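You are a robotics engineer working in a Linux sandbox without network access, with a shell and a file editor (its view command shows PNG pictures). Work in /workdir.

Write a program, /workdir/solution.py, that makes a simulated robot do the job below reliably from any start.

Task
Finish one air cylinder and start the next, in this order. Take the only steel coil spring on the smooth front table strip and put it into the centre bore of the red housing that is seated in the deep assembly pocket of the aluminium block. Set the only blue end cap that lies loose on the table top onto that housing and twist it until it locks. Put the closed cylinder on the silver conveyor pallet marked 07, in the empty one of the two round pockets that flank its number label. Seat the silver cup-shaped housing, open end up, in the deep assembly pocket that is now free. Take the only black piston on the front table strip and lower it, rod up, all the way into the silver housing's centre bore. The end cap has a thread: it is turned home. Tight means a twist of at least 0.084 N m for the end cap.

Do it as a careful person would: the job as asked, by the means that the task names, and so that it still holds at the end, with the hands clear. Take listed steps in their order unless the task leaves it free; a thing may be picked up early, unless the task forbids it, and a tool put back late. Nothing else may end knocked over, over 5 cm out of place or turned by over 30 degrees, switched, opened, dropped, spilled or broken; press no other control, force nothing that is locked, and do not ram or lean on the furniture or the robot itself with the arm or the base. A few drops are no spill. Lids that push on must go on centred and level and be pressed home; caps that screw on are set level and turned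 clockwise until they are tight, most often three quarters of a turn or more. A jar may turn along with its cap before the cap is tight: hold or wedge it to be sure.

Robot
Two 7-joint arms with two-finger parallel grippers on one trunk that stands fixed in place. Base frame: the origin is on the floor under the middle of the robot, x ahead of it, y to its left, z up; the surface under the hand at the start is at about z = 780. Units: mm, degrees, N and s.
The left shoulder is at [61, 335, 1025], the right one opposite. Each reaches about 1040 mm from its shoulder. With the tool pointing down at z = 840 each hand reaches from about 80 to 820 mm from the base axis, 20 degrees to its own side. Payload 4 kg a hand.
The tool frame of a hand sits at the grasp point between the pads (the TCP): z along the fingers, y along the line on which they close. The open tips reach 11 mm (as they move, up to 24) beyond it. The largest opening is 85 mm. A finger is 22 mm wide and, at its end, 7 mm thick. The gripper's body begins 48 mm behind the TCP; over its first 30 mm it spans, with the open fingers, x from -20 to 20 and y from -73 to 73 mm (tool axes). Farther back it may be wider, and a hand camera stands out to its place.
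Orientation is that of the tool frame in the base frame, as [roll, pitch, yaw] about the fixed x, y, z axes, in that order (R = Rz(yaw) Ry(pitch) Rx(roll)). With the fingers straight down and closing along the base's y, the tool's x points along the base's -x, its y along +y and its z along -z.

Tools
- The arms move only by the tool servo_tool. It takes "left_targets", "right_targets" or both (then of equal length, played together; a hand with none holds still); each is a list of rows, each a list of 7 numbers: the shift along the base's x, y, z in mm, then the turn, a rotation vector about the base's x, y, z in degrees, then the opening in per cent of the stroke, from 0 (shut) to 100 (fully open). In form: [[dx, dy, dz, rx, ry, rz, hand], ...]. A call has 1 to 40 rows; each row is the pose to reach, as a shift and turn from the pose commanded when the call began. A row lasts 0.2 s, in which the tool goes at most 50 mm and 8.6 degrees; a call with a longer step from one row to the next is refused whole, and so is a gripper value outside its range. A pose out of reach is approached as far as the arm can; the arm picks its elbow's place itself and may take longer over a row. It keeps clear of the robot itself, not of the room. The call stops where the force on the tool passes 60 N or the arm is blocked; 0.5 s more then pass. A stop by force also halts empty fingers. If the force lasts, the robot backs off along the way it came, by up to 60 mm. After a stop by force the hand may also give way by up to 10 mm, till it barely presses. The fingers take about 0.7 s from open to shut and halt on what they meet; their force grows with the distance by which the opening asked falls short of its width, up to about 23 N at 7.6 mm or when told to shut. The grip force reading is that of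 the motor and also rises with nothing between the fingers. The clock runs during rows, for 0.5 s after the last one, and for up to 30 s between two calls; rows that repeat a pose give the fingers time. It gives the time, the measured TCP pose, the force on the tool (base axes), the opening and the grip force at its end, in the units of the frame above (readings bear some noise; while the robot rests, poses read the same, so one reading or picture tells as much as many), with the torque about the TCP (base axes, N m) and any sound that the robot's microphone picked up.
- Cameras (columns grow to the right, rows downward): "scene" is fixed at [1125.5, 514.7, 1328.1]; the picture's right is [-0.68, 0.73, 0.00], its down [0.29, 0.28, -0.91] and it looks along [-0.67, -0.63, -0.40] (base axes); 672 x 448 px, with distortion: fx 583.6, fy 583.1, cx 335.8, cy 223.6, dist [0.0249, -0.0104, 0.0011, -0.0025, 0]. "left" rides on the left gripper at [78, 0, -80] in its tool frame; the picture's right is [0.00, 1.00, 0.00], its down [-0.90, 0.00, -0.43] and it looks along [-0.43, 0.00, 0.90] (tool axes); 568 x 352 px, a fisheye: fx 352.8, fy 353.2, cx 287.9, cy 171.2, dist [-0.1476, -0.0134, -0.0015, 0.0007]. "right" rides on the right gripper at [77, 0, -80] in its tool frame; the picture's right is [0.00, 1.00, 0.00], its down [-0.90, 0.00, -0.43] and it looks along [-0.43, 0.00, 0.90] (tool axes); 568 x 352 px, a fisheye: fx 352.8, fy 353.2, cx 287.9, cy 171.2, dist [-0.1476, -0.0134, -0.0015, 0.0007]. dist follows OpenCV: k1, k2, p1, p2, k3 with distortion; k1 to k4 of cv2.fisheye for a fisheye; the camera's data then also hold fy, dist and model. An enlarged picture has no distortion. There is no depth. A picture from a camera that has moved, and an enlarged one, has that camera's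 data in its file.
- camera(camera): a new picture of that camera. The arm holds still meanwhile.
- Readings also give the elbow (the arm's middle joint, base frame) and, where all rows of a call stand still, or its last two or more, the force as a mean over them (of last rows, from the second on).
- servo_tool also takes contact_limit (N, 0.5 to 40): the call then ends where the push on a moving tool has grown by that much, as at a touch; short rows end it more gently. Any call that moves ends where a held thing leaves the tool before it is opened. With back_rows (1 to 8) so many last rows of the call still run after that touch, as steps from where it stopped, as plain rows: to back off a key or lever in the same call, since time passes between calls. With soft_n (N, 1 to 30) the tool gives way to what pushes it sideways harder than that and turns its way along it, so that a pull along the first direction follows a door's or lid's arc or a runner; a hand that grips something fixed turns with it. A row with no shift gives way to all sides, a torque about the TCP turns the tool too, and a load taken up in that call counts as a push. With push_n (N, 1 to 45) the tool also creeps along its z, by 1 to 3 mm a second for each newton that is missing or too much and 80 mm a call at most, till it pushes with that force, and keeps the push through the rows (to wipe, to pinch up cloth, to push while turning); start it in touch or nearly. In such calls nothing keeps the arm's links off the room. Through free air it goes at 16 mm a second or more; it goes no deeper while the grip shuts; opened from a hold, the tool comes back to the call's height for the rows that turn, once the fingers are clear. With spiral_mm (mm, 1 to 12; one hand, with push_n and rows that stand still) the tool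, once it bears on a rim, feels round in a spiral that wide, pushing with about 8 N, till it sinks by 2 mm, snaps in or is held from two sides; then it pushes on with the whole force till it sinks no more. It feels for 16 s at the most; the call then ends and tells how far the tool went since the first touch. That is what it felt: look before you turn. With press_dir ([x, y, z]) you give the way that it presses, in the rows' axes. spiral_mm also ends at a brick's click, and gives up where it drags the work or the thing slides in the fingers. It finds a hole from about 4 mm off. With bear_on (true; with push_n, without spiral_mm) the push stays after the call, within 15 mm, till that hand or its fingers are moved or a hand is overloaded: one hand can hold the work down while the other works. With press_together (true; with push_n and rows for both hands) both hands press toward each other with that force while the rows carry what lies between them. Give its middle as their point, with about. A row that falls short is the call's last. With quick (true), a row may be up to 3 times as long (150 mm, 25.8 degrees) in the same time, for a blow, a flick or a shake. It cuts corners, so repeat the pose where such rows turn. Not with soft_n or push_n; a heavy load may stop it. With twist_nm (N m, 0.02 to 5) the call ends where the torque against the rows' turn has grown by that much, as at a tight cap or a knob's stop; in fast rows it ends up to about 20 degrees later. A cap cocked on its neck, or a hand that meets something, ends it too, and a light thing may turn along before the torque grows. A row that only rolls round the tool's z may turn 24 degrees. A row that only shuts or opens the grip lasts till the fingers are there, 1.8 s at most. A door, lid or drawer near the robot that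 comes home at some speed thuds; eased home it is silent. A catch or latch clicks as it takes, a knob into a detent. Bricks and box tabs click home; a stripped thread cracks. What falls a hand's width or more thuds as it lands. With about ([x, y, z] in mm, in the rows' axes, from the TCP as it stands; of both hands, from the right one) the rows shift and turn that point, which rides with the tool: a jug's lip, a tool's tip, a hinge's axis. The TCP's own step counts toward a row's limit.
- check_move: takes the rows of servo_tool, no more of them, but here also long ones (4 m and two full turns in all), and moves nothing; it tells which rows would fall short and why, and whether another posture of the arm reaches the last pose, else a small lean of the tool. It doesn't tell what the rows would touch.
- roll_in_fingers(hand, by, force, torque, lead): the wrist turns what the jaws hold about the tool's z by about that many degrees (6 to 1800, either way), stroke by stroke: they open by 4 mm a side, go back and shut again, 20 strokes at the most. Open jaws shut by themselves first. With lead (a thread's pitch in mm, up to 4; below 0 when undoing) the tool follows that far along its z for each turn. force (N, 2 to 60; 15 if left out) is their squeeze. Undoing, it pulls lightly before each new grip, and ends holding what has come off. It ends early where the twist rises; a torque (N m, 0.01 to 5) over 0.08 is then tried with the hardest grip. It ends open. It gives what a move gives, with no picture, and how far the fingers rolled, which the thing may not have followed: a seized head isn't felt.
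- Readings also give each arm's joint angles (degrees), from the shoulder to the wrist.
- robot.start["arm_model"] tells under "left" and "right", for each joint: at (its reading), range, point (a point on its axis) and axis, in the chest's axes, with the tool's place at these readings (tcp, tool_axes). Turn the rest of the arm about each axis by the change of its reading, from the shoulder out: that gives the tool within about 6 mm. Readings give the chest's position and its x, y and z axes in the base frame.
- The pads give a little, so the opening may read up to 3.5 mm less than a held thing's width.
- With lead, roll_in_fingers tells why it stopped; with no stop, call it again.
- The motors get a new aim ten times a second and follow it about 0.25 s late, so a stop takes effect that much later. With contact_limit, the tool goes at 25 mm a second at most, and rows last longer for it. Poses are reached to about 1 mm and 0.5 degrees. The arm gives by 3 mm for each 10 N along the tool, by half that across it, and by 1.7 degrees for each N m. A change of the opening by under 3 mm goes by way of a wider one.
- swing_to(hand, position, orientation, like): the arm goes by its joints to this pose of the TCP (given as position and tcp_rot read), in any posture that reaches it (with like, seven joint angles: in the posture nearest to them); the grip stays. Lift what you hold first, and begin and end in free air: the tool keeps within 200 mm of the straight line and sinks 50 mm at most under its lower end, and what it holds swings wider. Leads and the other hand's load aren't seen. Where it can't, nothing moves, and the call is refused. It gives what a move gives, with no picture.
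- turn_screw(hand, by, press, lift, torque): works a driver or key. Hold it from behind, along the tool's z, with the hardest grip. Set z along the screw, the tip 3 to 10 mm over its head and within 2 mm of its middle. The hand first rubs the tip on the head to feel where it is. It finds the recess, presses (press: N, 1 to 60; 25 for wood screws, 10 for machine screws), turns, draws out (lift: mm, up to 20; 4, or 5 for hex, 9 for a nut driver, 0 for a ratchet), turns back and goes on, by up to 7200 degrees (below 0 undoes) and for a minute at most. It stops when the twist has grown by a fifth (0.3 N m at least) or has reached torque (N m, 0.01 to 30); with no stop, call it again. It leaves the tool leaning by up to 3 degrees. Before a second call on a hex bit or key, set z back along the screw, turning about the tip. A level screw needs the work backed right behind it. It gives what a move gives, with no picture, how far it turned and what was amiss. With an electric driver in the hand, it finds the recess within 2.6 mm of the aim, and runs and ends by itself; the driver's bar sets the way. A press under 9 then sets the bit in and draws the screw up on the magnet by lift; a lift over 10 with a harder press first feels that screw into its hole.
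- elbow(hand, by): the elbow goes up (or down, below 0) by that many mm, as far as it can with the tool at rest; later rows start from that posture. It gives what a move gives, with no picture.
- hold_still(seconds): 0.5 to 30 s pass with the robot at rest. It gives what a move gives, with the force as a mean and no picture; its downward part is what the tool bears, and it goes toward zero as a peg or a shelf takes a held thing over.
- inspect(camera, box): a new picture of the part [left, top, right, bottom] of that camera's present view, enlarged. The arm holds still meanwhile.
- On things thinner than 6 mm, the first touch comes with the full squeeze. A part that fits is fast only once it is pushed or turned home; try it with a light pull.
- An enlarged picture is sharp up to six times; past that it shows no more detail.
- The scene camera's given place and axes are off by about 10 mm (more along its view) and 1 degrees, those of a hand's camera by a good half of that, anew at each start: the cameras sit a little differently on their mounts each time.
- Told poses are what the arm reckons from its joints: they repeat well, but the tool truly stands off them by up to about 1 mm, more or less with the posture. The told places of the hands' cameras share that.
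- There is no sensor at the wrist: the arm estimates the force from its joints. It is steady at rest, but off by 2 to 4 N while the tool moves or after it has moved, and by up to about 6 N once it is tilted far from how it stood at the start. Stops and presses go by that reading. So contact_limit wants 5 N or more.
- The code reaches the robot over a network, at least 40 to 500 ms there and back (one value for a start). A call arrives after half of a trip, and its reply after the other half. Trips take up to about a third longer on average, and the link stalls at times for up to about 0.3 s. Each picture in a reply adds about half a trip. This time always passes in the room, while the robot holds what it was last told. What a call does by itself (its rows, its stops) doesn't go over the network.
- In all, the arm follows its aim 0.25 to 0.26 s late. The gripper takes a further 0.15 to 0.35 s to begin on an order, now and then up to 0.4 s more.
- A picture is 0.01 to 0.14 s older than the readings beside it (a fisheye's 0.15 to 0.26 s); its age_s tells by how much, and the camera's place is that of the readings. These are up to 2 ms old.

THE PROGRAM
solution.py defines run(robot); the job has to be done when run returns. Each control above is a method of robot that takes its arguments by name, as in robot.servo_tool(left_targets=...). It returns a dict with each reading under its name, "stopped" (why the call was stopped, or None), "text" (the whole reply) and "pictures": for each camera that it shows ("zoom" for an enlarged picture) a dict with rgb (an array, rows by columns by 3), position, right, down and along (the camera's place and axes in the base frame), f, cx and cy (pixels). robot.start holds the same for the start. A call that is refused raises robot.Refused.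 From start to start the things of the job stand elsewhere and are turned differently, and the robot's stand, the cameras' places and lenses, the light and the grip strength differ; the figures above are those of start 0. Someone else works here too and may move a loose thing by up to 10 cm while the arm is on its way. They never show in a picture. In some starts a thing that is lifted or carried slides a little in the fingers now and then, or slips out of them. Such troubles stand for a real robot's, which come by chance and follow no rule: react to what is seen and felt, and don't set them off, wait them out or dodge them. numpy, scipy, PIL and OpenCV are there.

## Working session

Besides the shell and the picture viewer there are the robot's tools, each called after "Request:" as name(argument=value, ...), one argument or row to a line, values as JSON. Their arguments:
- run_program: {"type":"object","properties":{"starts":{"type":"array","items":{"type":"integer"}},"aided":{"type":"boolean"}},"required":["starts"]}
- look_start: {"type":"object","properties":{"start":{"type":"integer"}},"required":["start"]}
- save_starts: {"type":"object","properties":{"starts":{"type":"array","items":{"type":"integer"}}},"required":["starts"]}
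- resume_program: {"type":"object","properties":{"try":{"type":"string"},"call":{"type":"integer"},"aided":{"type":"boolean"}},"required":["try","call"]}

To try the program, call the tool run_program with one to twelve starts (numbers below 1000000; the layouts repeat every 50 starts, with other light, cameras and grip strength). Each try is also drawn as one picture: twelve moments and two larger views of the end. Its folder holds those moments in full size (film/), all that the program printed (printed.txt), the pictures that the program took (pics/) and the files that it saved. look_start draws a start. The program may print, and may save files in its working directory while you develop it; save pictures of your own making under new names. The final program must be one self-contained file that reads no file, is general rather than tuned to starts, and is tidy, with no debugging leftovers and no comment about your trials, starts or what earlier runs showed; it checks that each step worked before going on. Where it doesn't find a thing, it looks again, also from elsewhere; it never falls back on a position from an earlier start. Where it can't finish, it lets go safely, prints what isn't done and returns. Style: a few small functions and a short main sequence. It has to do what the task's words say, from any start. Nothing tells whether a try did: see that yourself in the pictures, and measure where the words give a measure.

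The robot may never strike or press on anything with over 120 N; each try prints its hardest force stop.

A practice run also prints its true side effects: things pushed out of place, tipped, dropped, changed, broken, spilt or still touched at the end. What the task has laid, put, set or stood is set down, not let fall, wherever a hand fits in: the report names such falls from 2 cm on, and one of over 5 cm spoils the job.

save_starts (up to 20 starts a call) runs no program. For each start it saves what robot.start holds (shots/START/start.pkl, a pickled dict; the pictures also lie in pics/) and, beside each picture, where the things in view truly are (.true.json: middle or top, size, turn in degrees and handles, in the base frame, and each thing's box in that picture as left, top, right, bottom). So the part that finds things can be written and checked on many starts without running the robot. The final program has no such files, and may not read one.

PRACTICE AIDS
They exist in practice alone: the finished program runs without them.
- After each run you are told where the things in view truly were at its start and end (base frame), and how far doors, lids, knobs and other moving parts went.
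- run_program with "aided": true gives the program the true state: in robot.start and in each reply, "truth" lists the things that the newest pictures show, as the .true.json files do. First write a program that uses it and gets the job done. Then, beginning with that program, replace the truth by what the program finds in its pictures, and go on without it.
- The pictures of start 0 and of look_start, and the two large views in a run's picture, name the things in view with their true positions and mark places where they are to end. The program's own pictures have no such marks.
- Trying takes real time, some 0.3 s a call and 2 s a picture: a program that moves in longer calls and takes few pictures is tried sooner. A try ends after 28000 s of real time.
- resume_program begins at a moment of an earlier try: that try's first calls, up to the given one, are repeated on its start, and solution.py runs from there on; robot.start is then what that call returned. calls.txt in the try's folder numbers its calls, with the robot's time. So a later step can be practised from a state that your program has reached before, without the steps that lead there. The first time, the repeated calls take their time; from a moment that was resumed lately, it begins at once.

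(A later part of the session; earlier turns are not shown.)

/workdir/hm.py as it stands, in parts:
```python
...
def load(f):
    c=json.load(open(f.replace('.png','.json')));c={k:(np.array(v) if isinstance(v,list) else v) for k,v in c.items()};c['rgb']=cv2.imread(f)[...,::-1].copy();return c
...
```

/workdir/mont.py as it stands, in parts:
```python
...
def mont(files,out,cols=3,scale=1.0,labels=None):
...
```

Request:
run_program(
  starts=[7,8,2,63],
  aided=true,
)

```text
start 7: the program ran to its end; ended at 27 s after 21 calls; force stops 0; side effects: none; picture: runs/010_start7/film.png
truly, at the start (base frame, mm): coil spring middle [420.0, -120.0, 788.0], turned -90.0 degrees; housing in block top [794.0, -202.0, 810.0], turned -90.0 degrees; cylinder housing middle [794.0, -202.0, 819.0], turned -40.0 degrees; rear right pocket of pallet seven top [782.0, 163.0, 936.0], turned -90.0 degrees; cylinder housing middle [409.0, -183.0, 792.0], turned -49.0 degrees; deep assembly pocket top [794.0, -202.0, 807.0], turned -90.0 degrees; piston middle [403.0, -291.0, 790.0], turned -66.0 degrees; housing silver top [409.0, -183.0, 783.0], turned -160.0 degrees; cylinder housing middle [663.0, 163.0, 948.0], turned -35.0 degrees; conveyor pallet middle [715.0, 196.0, 922.0], turned -90.0 degrees
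truly, at the end (base frame, mm): coil spring middle [420.0, -120.0, 788.0], turned -90.0 degrees; housing in block top [794.0, -202.0, 810.0], turned -90.0 degrees; cylinder housing middle [794.0, -202.0, 819.0], turned -40.0 degrees; rear right pocket of pallet seven top [782.0, 163.0, 936.0], turned -90.0 degrees; cylinder housing middle [409.0, -183.0, 792.0], turned -49.0 degrees; deep assembly pocket top [794.0, -202.0, 807.0], turned -90.0 degrees; piston middle [403.0, -291.0, 790.0], turned -66.0 degrees; housing silver top [409.0, -183.0, 783.0], turned -160.0 degrees; cylinder housing middle [663.0, 163.0, 948.0], turned -35.0 degrees; relay middle [542.0, -523.0, 791.0], turned -87.0 degrees; end cap middle [687.0, -270.0, 784.0], turned -90.0 degrees; circuit board middle [555.0, -560.0, 783.0], turned -87.0 degrees; conveyor pallet middle [715.0, 196.0, 922.0], turned -90.0 degrees; three-pole terminal block middle [574.0, -562.0, 791.0], turned -87.0 degrees; capacitor middle [542.0, -598.0, 796.0], turned -87.0 degrees; duct cover middle [747.0, -475.0, 809.0], turned -90.0 degrees
truly, parts that move: plate clamp knob turns from 0 (shut) to 360 (open) degrees: 0 at the start, 0 to 0 on the way, 0 at the end; spring slide slides from 0 (shut) to 80 (open) mm: 0 at the start, 0 to 0 on the way, 0 at the end; conveyor clamp knob turns from 0 (shut) to 360 (open) degrees: 0 at the start, 0 to 0 on the way, 0 at the end
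STOP None [ 400.  250. 1150.] [ 392.5  213.3 1150. ]
STOP None [ 500.  330. 1120.] [ 392.1  212.9 1149. ]
mount [ 2.3   3.23 -7.42  0.   -0.27 -1.09]
mount [ 3.11 -0.46 -1.03 -0.   -0.08 -0.29]
STOP None [ 641.83711731  228.93933983 1088.98423535] [ 394.8  212.9 1147.1]
STOP None [733.83711731 186.93933983 998.98423535] [ 405.6  211.1 1140.7]
STOP None [ 950.  100. 1100.] [ 409.2  209.9 1139.6]
['time_s: 27.0', 'left hand out of reach, approached as far as the arm can: row 2 (row 2: joint 6, 7 at its end (1 is at the shoulder); short by 11.0 mm and 0.0 degrees)', "left joints allow a turn about the tool's z of: [0.0, -360.0]"]

start 8: the program ran to its end; ended at 25 s after 21 calls; force stops 0; side effects: none; picture: runs/010_start8/film.png
truly, at the start (base frame, mm): coil spring middle [436.0, 13.0, 788.0], turned -162.0 degrees; housing in block top [794.0, -102.0, 810.0], turned -90.0 degrees; cylinder housing middle [794.0, -102.0, 819.0], turned -40.0 degrees; rear right pocket of pallet seven top [782.0, 263.0, 936.0], turned -90.0 degrees; cylinder housing middle [437.0, -100.0, 792.0], turned -90.0 degrees; deep assembly pocket top [794.0, -102.0, 807.0], turned -90.0 degrees; piston middle [437.0, -200.0, 790.0], turned -90.0 degrees; housing silver top [437.0, -100.0, 783.0], turned 159.0 degrees; cylinder housing middle [663.0, 263.0, 948.0], turned -35.0 degrees; conveyor pallet middle [715.0, 296.0, 922.0], turned -90.0 degrees
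truly, at the end (base frame, mm): coil spring middle [436.0, 13.0, 788.0], turned -162.0 degrees; housing in block top [794.0, -102.0, 810.0], turned -90.0 degrees; cylinder housing middle [794.0, -102.0, 819.0], turned -40.0 degrees; rear right pocket of pallet seven top [782.0, 263.0, 936.0], turned -90.0 degrees; cylinder housing middle [437.0, -100.0, 792.0], turned -90.0 degrees; deep assembly pocket top [794.0, -102.0, 807.0], turned -90.0 degrees; piston middle [437.0, -200.0, 790.0], turned -90.0 degrees; housing silver top [437.0, -100.0, 783.0], turned 159.0 degrees; relay middle [542.0, -423.0, 791.0], turned -87.0 degrees; circuit board middle [555.0, -460.0, 783.0], turned -87.0 degrees; cylinder housing middle [663.0, 263.0, 948.0], turned -35.0 degrees; capacitor middle [542.0, -498.0, 796.0], turned -87.0 degrees; three-pole terminal block middle [574.0, -462.0, 791.0], turned -87.0 degrees; conveyor pallet middle [715.0, 296.0, 922.0], turned -90.0 degrees; two-pole terminal block middle [580.0, -553.0, 787.0], turned -65.0 degrees; end cap middle [687.0, -170.0, 784.0], turned -90.0 degrees
truly, parts that move: spring slide slides from 0 (shut) to 80 (open) mm: 0 at the start, 0 to 0 on the way, 0 at the end
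STOP None [ 400.  250. 1150.] [ 408.   223.9 1143.9]
STOP None [ 500.  330. 1120.] [ 408.1  223.8 1143.3]
mount [-1.14 -3.9  -3.07  0.    0.09  0.27]
mount [-0.79  2.36 -7.83 -0.    0.02  0.06]
STOP None [ 641.83711731  228.93933983 1088.98423535] [ 410.3  224.  1141. ]
STOP None [733.83711731 286.93933983 998.98423535] [ 414.7  224.2 1138.1]
STOP None [ 950.  100. 1100.] [ 419.7  222.5 1137. ]
['time_s: 24.9', 'left hand out of reach, approached as far as the arm can: row 2 (row 2: joint 6, 7 at its end (1 is at the shoulder); short by 11.0 mm and 0.0 degrees)', "left joints allow a turn about the tool's z of: [0.0, -360.0]"]

start 2: the program ran to its end; ended at 30 s after 21 calls; force stops 0; side effects: none; picture: runs/010_start2/film.png
truly, at the start (base frame, mm): coil spring middle [474.0, -110.0, 788.0], turned 167.0 degrees; housing in block top [844.0, -202.0, 810.0], turned -90.0 degrees; cylinder housing middle [844.0, -202.0, 819.0], turned -40.0 degrees; rear right pocket of pallet seven top [832.0, 163.0, 936.0], turned -90.0 degrees; cylinder housing middle [488.0, -197.0, 792.0], turned -131.0 degrees; deep assembly pocket top [844.0, -202.0, 807.0], turned -90.0 degrees; piston middle [470.0, -282.0, 790.0], turned -90.0 degrees; housing silver top [488.0, -197.0, 783.0], turned 118.0 degrees
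truly, at the end (base frame, mm): coil spring middle [474.0, -110.0, 788.0], turned 167.0 degrees; housing in block top [844.0, -202.0, 810.0], turned -90.0 degrees; cylinder housing middle [844.0, -202.0, 819.0], turned -40.0 degrees; rear right pocket of pallet seven top [832.0, 163.0, 936.0], turned -90.0 degrees; cylinder housing middle [488.0, -197.0, 792.0], turned -131.0 degrees; deep assembly pocket top [844.0, -202.0, 807.0], turned -90.0 degrees; piston middle [470.0, -282.0, 790.0], turned -90.0 degrees; housing silver top [488.0, -197.0, 783.0], turned 118.0 degrees; relay middle [592.0, -523.0, 791.0], turned -87.0 degrees; cylinder housing middle [713.0, 163.0, 948.0], turned -35.0 degrees; circuit board middle [605.0, -560.0, 783.0], turned -87.0 degrees; three-pole terminal block middle [624.0, -562.0, 791.0], turned -87.0 degrees; capacitor middle [592.0, -598.0, 796.0], turned -87.0 degrees; end cap middle [737.0, -270.0, 784.0], turned -90.0 degrees; conveyor pallet middle [765.0, 196.0, 922.0], turned -90.0 degrees
truly, parts that move: spring slide slides from 0 (shut) to 80 (open) mm: 0 at the start, 0 to 0 on the way, 0 at the end
STOP None [ 400.  250. 1150.] [ 394.4  196.7 1167.3]
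STOP None [ 500.  330. 1120.] [ 393.6  196.6 1166.4]
mount [ 1.56  3.81 -3.51 -0.   -0.   -0.  ]
mount [-3.2  -5.68  3.25  0.    0.06  0.18]
STOP None [ 641.83711731  228.93933983 1088.98423535] [ 399.6  197.4 1162.3]
STOP None [783.83711731 186.93933983 998.98423535] [ 410.   196.3 1155.4]
STOP None [ 950.  100. 1100.] [ 414.4  194.7 1154.9]
['time_s: 30.4', 'left hand out of reach, approached as far as the arm can: row 2 (row 2: joint 6, 7 at its end (1 is at the shoulder); short by 10.0 mm and 0.0 degrees)', "left joints allow a turn about the tool's z of: [0.0, -360.0]"]

start 63: the program ran to its end; ended at 32 s after 21 calls; force stops 0; side effects: none; picture: runs/010_start63/film.png
truly, at the start (base frame, mm): coil spring middle [470.0, -35.0, 788.0], turned -90.0 degrees; housing in block top [844.0, -152.0, 810.0], turned -90.0 degrees; cylinder housing middle [844.0, -152.0, 819.0], turned -40.0 degrees; rear right pocket of pallet seven top [832.0, 213.0, 936.0], turned -90.0 degrees; cylinder housing middle [470.0, -135.0, 792.0], turned -90.0 degrees; deep assembly pocket top [844.0, -152.0, 807.0], turned -90.0 degrees; piston middle [483.0, -189.0, 790.0], turned 99.0 degrees; housing silver top [470.0, -135.0, 783.0], turned 159.0 degrees; cylinder housing middle [713.0, 213.0, 948.0], turned -35.0 degrees
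truly, at the end (base frame, mm): coil spring middle [470.0, -35.0, 788.0], turned -90.0 degrees; housing in block top [844.0, -152.0, 810.0], turned -90.0 degrees; cylinder housing middle [844.0, -152.0, 819.0], turned -40.0 degrees; rear right pocket of pallet seven top [832.0, 213.0, 936.0], turned -90.0 degrees; cylinder housing middle [470.0, -135.0, 792.0], turned -90.0 degrees; deep assembly pocket top [844.0, -152.0, 807.0], turned -90.0 degrees; piston middle [483.0, -189.0, 790.0], turned 99.0 degrees; housing silver top [470.0, -135.0, 783.0], turned 159.0 degrees; relay middle [592.0, -473.0, 791.0], turned -87.0 degrees; circuit board middle [605.0, -510.0, 783.0], turned -87.0 degrees; cylinder housing middle [713.0, 213.0, 948.0], turned -35.0 degrees; capacitor middle [592.0, -548.0, 796.0], turned -87.0 degrees; three-pole terminal block middle [624.0, -512.0, 791.0], turned -87.0 degrees; end cap middle [737.0, -220.0, 784.0], turned -90.0 degrees; conveyor pallet middle [765.0, 246.0, 922.0], turned -90.0 degrees; two-pole terminal block middle [630.0, -603.0, 787.0], turned -65.0 degrees
truly, parts that move: spring slide slides from 0 (shut) to 80 (open) mm: 0 at the start, 0 to 0 on the way, 0 at the end
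STOP None [ 400.  250. 1150.] [ 391.5  216.4 1155.6]
STOP None [ 500.  330. 1120.] [ 391.4  215.7 1153.5]
mount [ 3.05  0.21 -3.11 -0.   -0.24 -0.85]
mount [-5.75  6.65  8.64 -0.   -0.01 -0.04]
STOP None [ 641.83711731  228.93933983 1088.98423535] [ 394.3  215.6 1152.4]
STOP None [783.83711731 236.93933983 998.98423535] [ 400.4  215.9 1148.1]
STOP None [ 950.  100. 1100.] [ 404.4  214.6 1146.7]
['time_s: 31.5', 'left hand out of reach, approached as far as the arm can: row 2 (row 2: joint 6, 7 at its end (1 is at the shoulder); short by 11.0 mm and 0.0 degrees)', "left joints allow a turn about the tool's z of: [0.0, -360.0]"]
```

```bash
cd /workdir && ls && cat lib.py && cat dbg.py && cat exc.py
```

```text
base.py
cal.py
dbg.py
ex1.py
ex2.py
ex3.py
ex4.py
ex5.py
ex6.py
ex7.py
exc.py
hm.npz
hm.py
lib.py
lst.py
lst2.py
mont.py
pics
runs
shots
solution.py
start0
t1.py
t2.py
t3.py
t4.py
v
from collections import namedtuple

import cv2
import numpy as np
from scipy.ndimage import gaussian_filter1d
from scipy.optimize import least_squares, minimize
from scipy.spatial.transform import Rotation

UP = np.array([0.0, 0.0, 1.0])
STROKE = 85.0


class View:
    def __init__(self, data, mount=np.zeros(6)):
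        self.data = data
        told = np.stack([data["right"], data["down"], data["along"]], axis=1)
        self.eye = data["position"] + told @ mount[:3]
        self.axes = told @ Rotation.from_rotvec(mount[3:], degrees=True).as_matrix()
        self.focal = np.array([data["f"], data.get("fy", data["f"])])
        self.middle = np.array([data["cx"], data["cy"]])
        self.angles = np.linspace(0.0, 1.25, 2000)
        if data.get("model") == "fisheye":
            self.radii = self.angles * np.polyval([*data["dist"][::-1], 1.0], self.angles ** 2)
        else:
            self.radii = np.tan(self.angles)

    def pixels(self, points):
        local = (points - self.eye) @ self.axes
        aside = np.hypot(local[..., 0], local[..., 1]) + 1e-9
        radius = np.interp(np.arctan2(aside, local[..., 2]), self.angles, self.radii)
        return self.middle + self.focal * local[..., :2] * (radius / aside)[..., None]

    def rays(self, pixels):
        flat = (pixels - self.middle) / self.focal
        radius = np.linalg.norm(flat, axis=-1, keepdims=True) + 1e-9
        angle = np.interp(radius, self.radii, self.angles)
        return np.concatenate([flat / radius * np.sin(angle), np.cos(angle)], axis=-1) @ self.axes.T

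    def tone(self, name):
        red, green, blue = np.moveaxis(self.data["rgb"].astype(np.float32), -1, 0)
        return {"grey": (red + green + blue) / 3, "red": red - green, "blue": blue - red}[name]

    def sample(self, image, points):
        at = self.pixels(points).astype(np.float32)
        return cv2.remap(image, at[..., 0], at[..., 1], cv2.INTER_LINEAR, borderMode=cv2.BORDER_REPLICATE)


def grid(centre, half, step, axes=np.eye(3)):
    ticks = np.arange(-half, half + step / 2, step)
    return centre + ticks[:, None, None] * axes[:, 0] + ticks[None, :, None] * axes[:, 1]


def ring_votes(view, image, centre, rings, reach, step, axes=np.eye(3)):
    margin = int(max(r[0] for r in rings) / step) + 3
    half = (int(reach / step) + margin) * step
    offset = np.mgrid[-margin:margin + 1, -margin:margin + 1]
    distance = np.hypot(*offset) + 1e-9
    outward = (offset[0] + 1j * offset[1]) / distance
    blur = 0.9 * step * view.focal[0] / np.linalg.norm(centre - view.eye)
    image = cv2.GaussianBlur(image, (0, 0), blur)
    votes = 0.0
    for radius, rise, sign in rings:
        gx, gy = np.gradient(view.sample(image, grid(centre + rise * axes[:, 2], half, step, axes)))
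        size = np.hypot(gx, gy) + 1e-6
        order = 1 if sign else 2
        field = ((gx + 1j * gy) / size) ** order * size / (size + 2 * np.median(size) + 0.3)
        weight = np.exp(-0.5 * ((distance - radius / step) / 0.7) ** 2)
        kernel = outward ** order * weight / weight.sum() * (sign or 1)
        for part in (np.real, np.imag):
            votes = votes + cv2.filter2D(part(field).astype(np.float32), -1, part(kernel).astype(np.float32))
    inner = np.s_[margin:-margin, margin:-margin]
    return votes[inner] / len(rings), grid(centre, half, step, axes)[inner]


Fit = namedtuple("Fit", "centre pitch quality")


def fit_rings(view, tone, guess, rings, reach=6.0, depth=0.0, hinge=None, report=False):
    image = view.tone(tone)
    guess = np.array(guess, float)
    seeds = []
    for rise in np.linspace(-depth, depth, 2 * int(depth / 3) + 3)[1:-1]:
        votes, places = ring_votes(view, image, guess + rise * UP, rings, reach, 0.25)
        seeds.append((votes.max(), places[np.unravel_index(votes.argmax(), votes.shape)]))
    start = max(seeds, key=lambda seed: seed[0])[1]
    sight = (view.eye - start) / (view.eye - start)[2]
    turn = np.linspace(0, 2 * np.pi, 150, endpoint=False)
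    spokes = np.stack([np.cos(turn), np.sin(turn), 0 * turn], axis=1)
    radius, rise, sign = np.array(rings).T[:, :, None]
    edge = radius[..., None] * spokes + rise[..., None] * UP
    spread = np.diag([1.0, 1.0, 5.0, 15.0])[:, [True, True, depth > 0, hinge is not None]]

    def centre(q):
        return start + [q[0], q[1], 0.0] + q[2] * sight

    def contrast(q, across):
        axes = np.eye(3) if hinge is None else cv2.Rodrigues(np.radians(q[3]) * hinge)[0]
        return (view.sample(smooth, centre(q) + (edge + across) @ axes.T)
                - view.sample(smooth, centre(q) + (edge - across) @ axes.T))

    def cost(q):
        step = contrast(q, width * spokes)
        return -np.mean(np.where(sign, sign * step, abs(step)) / np.sqrt(abs(step) + 3))

    q = np.zeros(4)
    for width in (0.3, 0.1, 0.1):
        smooth = cv2.GaussianBlur(image, (0, 0), 0.8 * width * view.focal[0] / np.linalg.norm(start - view.eye))
        q = min((np.array([q[0], q[1], d, q[3]]) for d in np.arange(-depth, depth + 0.1, 0.25)), key=cost)
        first = np.linalg.pinv(spread) @ q
        simplex = first + np.vstack([0 * first, np.eye(len(first)) * width])
        q = spread @ minimize(lambda v: cost(spread @ v), first, method="Nelder-Mead",
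                              options={"initial_simplex": simplex, "xatol": 0.005, "fatol": 1.0}).x
    step, stray = contrast(q, width * spokes), contrast(q, width * np.cross(UP, spokes))
    quality = np.mean(np.where(sign, sign * step, abs(step) - abs(stray)) / (abs(step) + abs(stray) + 1.5))
    if report:
        print('   rings', tone, centre(q).round(2), q[3].round(1), 'q', quality.round(2))
    return Fit(centre(q), q[3], quality)


def lean(heading, tilt):
    return Rotation.from_euler("xyz", [180, -tilt, heading], degrees=True)


class Arm:
    def __init__(self, robot, side):
        self.robot, self.side = robot, side
        self.mount = np.zeros(6)
        self.read(robot.start)
        self.aim, self.aim_rot, self.opening = self.pos, self.rot, min(self.width, STROKE)

    def read(self, reply):
        self.reply = reply
        self.pos = np.array(reply[self.side + "_position"])
        self.rot = Rotation.from_euler("xyz", reply[self.side + "_tcp_rot"], degrees=True)
        self.force = np.array(reply[self.side + "_contact_force"])
        self.moment = np.array(reply[self.side + "_moment"])
        self.width = reply[self.side + "_grip_width"]

    def play(self, shifts, turns, **options):
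        rows = [[*map(float, s), *map(float, t), self.opening / STROKE * 100] for s, t in zip(shifts, turns)]
        self.read(self.robot.servo_tool(**{self.side + "_targets": rows}, **options))
        return self.reply["stopped"]

    def move(self, pos=None, rot=None, opening=None, speed=150.0, rest=1, **options):
        pos = self.aim if pos is None else np.array(pos, float)
        rot = self.aim_rot if rot is None else rot
        if opening is not None:
            self.opening = float(np.clip(opening, 0, STROKE))
        shift, turn = pos - self.aim, (rot * self.aim_rot.inv()).as_rotvec(degrees=True)
        count = int(max(np.linalg.norm(shift) / (0.2 * speed), np.linalg.norm(turn) / 5.4)) + 1
        share = (1 - np.cos(np.pi * np.minimum(np.arange(1, count + rest + 1) / count, 1)))[:, None] / 2
        stopped = self.play(share * shift, share * turn, **options)
        self.aim, self.aim_rot = pos, rot
        if stopped or np.linalg.norm(self.pos - pos) > 12:
            print('STOP', stopped, pos, self.pos)
            self.aim = self.pos
            return False
        return True

    def look(self):
        return View(self.robot.camera(camera=self.side)["pictures"][self.side], self.mount)

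    def zoom(self, point, radius):
        start = self.robot.start
        was = Rotation.from_euler("xyz", self.home[self.side + "_tcp_rot"], degrees=True)
        same = self.home[self.side + "_position"] + (was * self.rot.inv()).apply(point - self.pos)
        view = View(self.home["pictures"][self.side], self.mount)
        size = np.array(view.data["rgb"].shape[1::-1])
        half = min(radius * view.focal[0] / np.linalg.norm(same - view.eye), size[1] / 2)
        middle = np.clip(view.pixels(same), half, size - half)
        box = [int(v) for v in (*(middle - half), *(middle + half))]
        return View(self.robot.inspect(camera=self.side, box=box)["pictures"]["zoom"], self.mount)


def tip_reach(opening):
    return 24.3 - 55.5 * (1 - np.sqrt(1 - (opening / 114.3 - 0.094) ** 2))


def find_pad(view, pos, rot, opening, side):
    end = tip_reach(opening)
    arc = np.radians(np.arange(0, 91, 15))
    half = [(6 + 5 * np.cos(a), end - 5 + 5 * np.sin(a)) for a in arc] + [(11.0, end - 37.0)]
    corners = [(sx * x, side * (opening / 2 + y), z) for x, z in half for sx in (1, -1) for y in (0.0, 1.6)]
    place = pos + rot.apply([0.0, side * opening / 2, end - 5.0])
    outline = view.pixels(pos + rot.apply(corners)) - view.pixels(place)
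    anchor = np.ceil(-outline.min(axis=0)).astype(int) + 2
    mask = np.zeros(np.ceil(outline.max(axis=0) + anchor + 3).astype(int)[::-1] * 4, np.uint8)
    cv2.fillConvexPoly(mask, cv2.convexHull(np.round((outline + anchor) * 4 + 1.5).astype(np.int32)), 255)
    mask = cv2.resize(mask, None, fx=0.25, fy=0.25, interpolation=cv2.INTER_AREA).astype(np.float32)
    bend = cv2.Laplacian(cv2.GaussianBlur(np.log(view.tone("grey") + 40), (0, 0), 1.5), cv2.CV_32F)
    score = cv2.filter2D(bend, -1, mask, anchor=tuple(map(int, anchor)), borderType=cv2.BORDER_CONSTANT)
    return view.data, np.array(cv2.minMaxLoc(score)[3], float), place

def solve_mount(tips, sightings=(), target=np.zeros(3)):
    def misfit(q):
        errors = [q[3:6] * 0.1, (q[6:] - target) * 0.01]
        for data, pixel, place in [*tips, *[(d, p, q[6:]) for d, p in sightings]]:
            view = View(data, q[:6])
            errors.append(np.cross(view.rays(pixel), place - view.eye))
        return np.concatenate(errors)
    fit = least_squares(misfit, [0] * 6 + list(target))
    return fit.x[:6], fit.x[6:], fit.fun[6:]

RED=[(20,-.5,-1),(16.55,-.5,1),(12.22,-1.9,-1),(10.22,-1.9,1),(17.05,0,1),(11.85,-1.5,-1),(10.65,-1.5,1),(19.5,0,-1)]
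SIL=[(a,b,0) for a,b,c in RED]
CAP=[(20,-.5,-1),(4.46,-.5,1)]
import pickle
np.set_printoptions(suppress=True, linewidth=200, legacy='1.25')
def show(a,tag=''):
    d=a.reply
    extra={k:v for k,v in d.items() if not k.startswith(('left','right','chest')) and k not in('text','stopped','time_s','truth','pictures','arm_model')}
    print(tag,'t',d['time_s'],'aim',a.aim.round(1),'err',(a.pos-a.aim).round(1),'rot',d[a.side+'_tcp_rot'],'F',a.force,'M',a.moment,'w',a.width,'gf',d[a.side+'_grasp_force'],d['stopped'] or '',extra or '')
def truth(robot,names,cam='right',near=None):
    for t in robot.camera(camera=cam).get('truth',[]):
        if any(n in t['name'] for n in names) and (near is None or np.linalg.norm(np.array(t.get('centre',t.get('top')))-near)<90): print('    TRUE',{k:v for k,v in t.items() if k not in('size','box')})
def side(robot,home,P,h=50):
    u=View(home['pictures']['scene']).pixels(np.array(P,float));u=np.clip(u,[h,h],[672-h,448-h]);return robot.inspect(camera='scene',box=[int(b) for b in [u[0]-h,u[1]-h,u[0]+h,u[1]+h]])
def calib(R):
    vs=[R.zoom(R.pos+R.rot.apply([0,s*42,10]),20) for s in(1,-1)]
    for it in range(3):
        tips=[find_pad(View(v.data,R.mount),R.pos,R.rot,R.width,s) for v,s in zip(vs,(1,-1))];R.mount=solve_mount(tips)[0]
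    print('mount',R.mount.round(2));return tips
def over(R,P,h,off=(0,0),rot=None):
    rot=rot or R.aim_rot
    R.move(P+[*off,h]-rot.apply([77,0,-80]),rot,rest=2)
def corner(R,w,rot=None): return (rot or R.aim_rot).apply([-11,0,tip_reach(w)])
def fine(R,p,n=3):
    for k in range(n):
        e=p-R.pos
        if np.abs(e).max()<.3: break
        R.move(R.aim+e*.7)
def orbit(R,C,deg,step=5,rest=1,dz=0,**kw):
    n=int(np.ceil(abs(deg)/step));a=np.minimum(np.arange(1,n+rest+1)/n,1)
    Q=Rotation.from_rotvec(a[:,None]*deg*UP,degrees=True);P=C+Q.apply(R.aim-C)+a[:,None]*dz*UP
    st=R.play(P-R.aim,Q.as_rotvec(degrees=True),**kw)
    if st or 'push_n' in kw: R.aim,R.aim_rot=R.pos,R.rot
    else: R.aim,R.aim_rot=P[-1],Q[-1]*R.aim_rot
def st(robot,H):
    T={t['name']:t for t in robot.camera(camera='right').get('truth',[]) if np.linalg.norm(np.array(t.get('centre',t.get('top')))-H)<40}
    print('    ',[(k[:8],T[k]['yaw'],T[k]['centre'],T[k]['foot_top_z'],T[k]['tilt']) for k in('end cap','cylinder housing') if k in T])
def rel(robot,R,H,tag=''):
    T={t['name']:t for t in robot.camera(camera='right').get('truth',[]) if np.linalg.norm(np.array(t.get('centre',t.get('top')))-H)<40}
    c,h=T['end cap'],T['cylinder housing'];d=R.reply
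    extra={k:v for k,v in d.items() if not k.startswith(('left','right','chest')) and k not in('text','stopped','time_s','truth','pictures','arm_model')}
    print(tag,'hd',d['right_tcp_rot'][2],'cap',c['yaw'],'hs',h['yaw'],'rel',(h['yaw']-c['yaw']-50)%360,c['foot_top_z'][1],c['tilt'],'F',R.force,'Mz',R.moment[2],'w',R.width,d['right_grasp_force'],'ez',(R.pos-R.aim)[2].round(1),d['stopped'] or '',extra or '')
```

```bash
cd /workdir && cat ex5.py && cat ex6.py && cat ex7.py && cat mont.py hm.py && ls runs
```

```text
def calib(R):
    vs=[R.zoom(R.pos+R.rot.apply([0,s*42,10]),20) for s in(1,-1)]
    for it in range(3):
        tips=[find_pad(View(v.data,R.mount),R.pos,R.rot,R.width,s) for v,s in zip(vs,(1,-1))];R.mount=solve_mount(tips)[0]
    print('mount',R.mount.round(2));return tips
def over(R,P,h,off=(0,0),rot=None):
    rot=rot or R.aim_rot
    R.move(P+[*off,h]-rot.apply([77,0,-80]),rot,rest=2)
def corner(R,w,rot=None): return (rot or R.aim_rot).apply([-11,0,tip_reach(w)])
def fine(R,p,n=3):
    for k in range(n):
        e=p-R.pos
        if np.abs(e).max()<.3: break
        R.move(R.aim+e*.7)
def run(robot):
    R=Arm(robot,'right');L=Arm(robot,'left');R.home=L.home=home=robot.start
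    T={t['name']:np.array(t.get('centre',t.get('top'))) for t in robot.start['truth']}
    B=T['deep assembly pocket'];C=B+[-107,-68,-19];H=B+[0,0,25];S=T['coil spring']*[1,1,0]+[0,0,797]
    L.move([350,300,1200])
    R.move([450,-200,1050],lean(90,0))
    R.move([B[0]-350,B[1]+50,880],lean(0,15))
    tips=calib(R)
    R.move(R.aim+[50,0,70],lean(0,25));over(R,H,220);over(R,H,170);H=fit_rings(R.zoom(H,28),'red',H,RED,depth=4,report=True).centre
    over(R,H,220);over(R,S,250);R.move(opening=28);over(R,S,150)
    S=fit_rings(R.zoom(S,18),'grey',S,[(7.5,-1,0),(6.6,-1,0),(7.5,-8,0),(6.6,-8,0),(6.6,-16,0)],report=True).centre
    g=S+[-4,0,-10]-corner(R,15);R.move(g+[0,0,15]);R.move(g,speed=30);fine(R,g);show(R,'at spring');side(robot,home,S,35)
    R.move(opening=11,rest=4);show(R,'grip');R.move(R.aim+[0,0,30],speed=60);show(R);R.zoom(S+[0,0,30],22);side(robot,home,S+[0,0,30],35)
    R.move(R.aim+[0,0,90]);t=g+H-S;R.move([t[0],t[1],R.aim[2]]);t[2]=H[2]+1.5-corner(R,15)[2]
    R.move(t+[0,0,12]);fine(R,t+[0,0,12]);R.zoom(H,25);R.move(R.aim-[0,0,12],speed=20);show(R,'in');side(robot,home,H,35)
    R.move(opening=22,rest=4);R.move(R.aim+[0,0,30]);over(R,H,160);R.zoom(H,25);truth(robot,['spring'],near=H)
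    over(R,C,215);R.move(opening=52);over(R,C,170);C=fit_rings(R.zoom(C,28),'blue',C,CAP,depth=4,report=True).centre
    g=C+[-4,0,-7]-corner(R,40);R.move(g+[0,0,50]);R.move(g+[0,0,10],speed=60);R.move(g,speed=20);fine(R,g);show(R,'at cap');side(robot,home,C,60)
    R.move(opening=30,rest=4);show(R,'grip');R.move(R.aim+[0,0,70],speed=60);show(R)
    y=R.rot.apply([0,1,0]);f=fit_rings(R.zoom(C+[0,0,70],28),'blue',C+[0,0,70],CAP,depth=4,hinge=y,report=True);off=f.centre-R.pos;print('off',off,C-g)
    t=H+[0,0,12]-off;R.move([t[0],t[1],R.aim[2]]);R.move(t,speed=30);fine(R,t);side(robot,home,H,35);show(R)
    for k in range(12):
        R.move(R.aim-[0,0,1],rest=2);print('top-rim',(R.pos+off-H).round(1),R.force)
        if R.force[2]>8: break
    fit_rings(R.zoom(H,28),'blue',R.pos+off,CAP,depth=4,hinge=y,report=True);side(robot,home,H,35);truth(robot,['cap','housing','spring'],near=H)
    pickle.dump((R.mount,R.aim,R.aim_rot,R.opening,H,off),open('st.pkl','wb'));print(R.mount.tolist(),R.aim.tolist(),H.tolist(),off.tolist())
def run(robot):
    R=Arm(robot,'right');R.home=robot.camera(camera='right');R.home={**robot.start,**R.home};home=robot.camera(camera='scene')
    R.mount=np.array([3.81,-0.57,-2.55,0,.137,.476]);R.aim=np.array([791.04,-102.76,852.18]);R.aim_rot=lean(0,25);H=np.array([794.5,-102.4,833.1])
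    R.move(R.aim+[0,0,1.5],opening=30);R.move(opening=47,rest=3);C=H+[0,0,3.2]
    R.move(C+[-2,0,-2.5]-corner(R,40));orbit(R,C,55)
    for k,dz in enumerate((7,7,11,11,15,15,20,20,26,26)):
        C=fit_rings(R.zoom(C,28),'blue',C,CAP,depth=2).centre
        g=C-2*np.array([np.cos(.96),np.sin(.96),0])+[0,0,-3.0]-corner(R,40,R.rot);fine(R,g)
        R.move(opening=30,rest=3);z0=R.pos[2];R.move(R.aim-[0,0,dz],speed=15,rest=2);M=[];F=[];txt=set()
        for j in range(14):
            orbit(R,C,-5,rest=0);M.append(R.moment[2]);F.append(R.force[2]);txt|={l for l in R.reply['text'].split('\n') if not l.startswith(('left','right','chest','time'))}
        rel(robot,R,H,f'dz {dz} F {np.mean(F):.1f} Mz {np.mean(M[2:]):.3f} sank {z0-R.pos[2]:.1f} capz {C[2]:.2f} {txt or ""}')
        if k in(4,5):print(M)
        R.move(R.aim+[0,0,dz],speed=15);R.move(opening=47,rest=3);M=[]
        for j in range(7): orbit(R,C,10,rest=0);M.append(R.moment[2])
        print('    back',np.mean(M).round(3));R.move()
def run(robot):
    R=Arm(robot,'right');L=Arm(robot,'left');R.home=L.home=home=robot.start
    T={t['name']:np.array(t.get('centre',t.get('top'))) for t in robot.start['truth']}
    B=T['deep assembly pocket'];D={'T':T}
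    L.move([400,250,1150],lean(90,0));L.move([500,330,1120],lean(0,25));calib(L)
    R.move([420,-230,1100],lean(90,0));R.move([450,-180,980],lean(0,25));calib(R)
    over(R,np.array([410,-160,780.]),300);D['strip']=R.look().data
    over(R,np.array([730,-160,780.]),320);D['block']=R.look().data
    over(R,np.array([410,-300,780.]),300);D['strip2']=R.look().data
    over(L,np.array([640,230,940.]),260,rot=lean(-30,45));D['pallet']=L.look().data
    D['label']=L.zoom(B+[-72,352,133],40).data;D['label2']=L.zoom(B+[112,352,133],40).data
    P=B+[-12,365,133];over(L,P,170,(-50,25));D['pocket']=L.zoom(P,30).data
    D['m']=(R.mount,L.mount)
    L.move([950,100,1100]);print([l for l in L.reply['text'].split('\n') if not l.startswith(('left_','right_','chest'))])
    pickle.dump(D,open('d.pkl','wb'))
import cv2,sys,numpy as np
def mont(files,out,cols=3,scale=1.0,labels=None):
    ims=[cv2.imread(f) if isinstance(f,str) else f for f in files]
    ims=[cv2.resize(i,None,fx=scale,fy=scale,interpolation=cv2.INTER_CUBIC if scale>1 else cv2.INTER_AREA) for i in ims]
    h=max(i.shape[0] for i in ims);w=max(i.shape[1] for i in ims)
    rows=(len(ims)+cols-1)//cols
    M=np.zeros((rows*h,cols*w,3),np.uint8)
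    for k,i in enumerate(ims):
        i=i.copy()
        lab=labels[k] if labels else (files[k][-28:] if isinstance(files[k],str) else str(k))
        cv2.putText(i,lab,(3,14),0,0.45,(0,255,255),1)
        M[k//cols*h:k//cols*h+i.shape[0],k%cols*w:k%cols*w+i.shape[1]]=i
    cv2.imwrite(out,M)
if __name__=='__main__':
    mont(sys.argv[4:],sys.argv[1],int(sys.argv[2]),float(sys.argv[3]))
from cal import *
import json,glob
def load(f):
    c=json.load(open(f.replace('.png','.json')));c={k:(np.array(v) if isinstance(v,list) else v) for k,v in c.items()};c['rgb']=cv2.imread(f)[...,::-1].copy();return c
if __name__=='__main__':
    x=np.load('runs/004_start7/x.npy')
    cs=[fix(load(f),x) for f in sorted(glob.glob('runs/003_start7/pics/*_right.png'))[2:14]]
    Y,X=np.meshgrid(np.arange(20,-520,-1.),np.arange(930,530,-1.))
    best=np.full(X.shape,1e9);H=np.zeros(X.shape);I=np.zeros(X.shape+(3,))
    m=np.zeros((352,568),'f4');m[2:-2,30:-30]=1;m[230:,:175]=0;m[230:,390:]=0
    for z in np.arange(778,900,2.):
        P=np.stack([X,Y,X*0+z],-1);V=[];W=[]
        for c in cs:
            u=project(c,P);V.append(bilin(c['rgb'].astype('f4'),u));d=P-c['position'];W.append(bilin(m,u)*(np.hypot(d[...,0],d[...,1])<-0.75*d[...,2]))
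        V=np.array(V);W=np.array(W)[...,None];G=np.array([v-cv2.GaussianBlur(v,(0,0),6) for v in V]);n=W.sum(0)+1e-6
        mu=(G*W).sum(0)/n;var=(((G-mu)**2*W).sum(0)/np.maximum(n-1,.01)).sum(-1);var[n[...,0]<1.9]=1e4
        cost=cv2.GaussianBlur(var,(0,0),2.5)/(cv2.GaussianBlur((mu**2).sum(-1),(0,0),2.5)+60);k=cost<best;best[k]=cost[k];H[k]=z;I[k]=((V*W).sum(0)/n)[k]
    H=cv2.medianBlur(H.astype('f4'),5);np.savez('hm.npz',H=H,X=X-794,Y=Y+202)
    a=cv2.resize(np.clip(I[...,::-1]*1.7,0,255).astype('u1'),None,fx=3,fy=3,interpolation=cv2.INTER_CUBIC)
    for i in range(5,400,12):
        for j in range(5,540,12):
            if H[i,j]>792 and best[i,j]<0.45: cv2.putText(a,str(int(H[i,j]-780)),(j*3-8,i*3+4),0,0.4,(0,255,255),1)
    for i in range(36,400,50): cv2.putText(a,str(int(X[i,0]-794)),(0,i*3+4),0,0.6,(0,0,255),2)
    for j in range(22,540,50): cv2.putText(a,str(int(Y[0,j]+202)),(j*3-10,16),0,0.6,(0,0,255),2)
    cv2.imwrite('v/a.png',a)
002_start0
003_start7
004_start0
004_start15
004_start4
004_start7
005_start0
005_start15
005_start7
006_start4
007_start4
008_start4
009_start4
010_start2
010_start63
010_start7
010_start8
```

```bash
cd /workdir && cat > t5.py <<'E'
import pickle,cv2
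from mont import mont
ims=[];lab=[]
for s in (7,8,2,63):
    D=pickle.load(open(f'runs/010_start{s}/d.pkl','rb'))
    for k in('strip','strip2','block'):
        ims.append(D[k]['rgb'][...,::-1].copy());lab.append(f'{s} {k}')
    print(s,{k:v.round(0).tolist() for k,v in D['T'].items()})
mont(ims,'v/a.png',3,1.0,lab)
E
python3 t5.py
```

```text
7 {'coil spring': [420.0, -120.0, 788.0], 'housing in block': [794.0, -202.0, 810.0], 'cylinder housing': [663.0, 163.0, 948.0], 'rear right pocket of pallet seven': [782.0, 163.0, 936.0], 'deep assembly pocket': [794.0, -202.0, 807.0], 'piston': [403.0, -291.0, 790.0], 'housing silver': [409.0, -183.0, 783.0], 'conveyor pallet': [715.0, 196.0, 922.0]}
8 {'coil spring': [436.0, 13.0, 788.0], 'housing in block': [794.0, -102.0, 810.0], 'cylinder housing': [663.0, 263.0, 948.0], 'rear right pocket of pallet seven': [782.0, 263.0, 936.0], 'deep assembly pocket': [794.0, -102.0, 807.0], 'piston': [437.0, -200.0, 790.0], 'housing silver': [437.0, -100.0, 783.0], 'conveyor pallet': [715.0, 296.0, 922.0]}
2 {'coil spring': [474.0, -110.0, 788.0], 'housing in block': [844.0, -202.0, 810.0], 'cylinder housing': [488.0, -197.0, 792.0], 'rear right pocket of pallet seven': [832.0, 163.0, 936.0], 'deep assembly pocket': [844.0, -202.0, 807.0], 'piston': [470.0, -282.0, 790.0], 'housing silver': [488.0, -197.0, 783.0]}
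63 {'coil spring': [470.0, -35.0, 788.0], 'housing in block': [844.0, -152.0, 810.0], 'cylinder housing': [713.0, 213.0, 948.0], 'rear right pocket of pallet seven': [832.0, 213.0, 936.0], 'deep assembly pocket': [844.0, -152.0, 807.0], 'piston': [483.0, -189.0, 790.0], 'housing silver': [470.0, -135.0, 783.0]}
```

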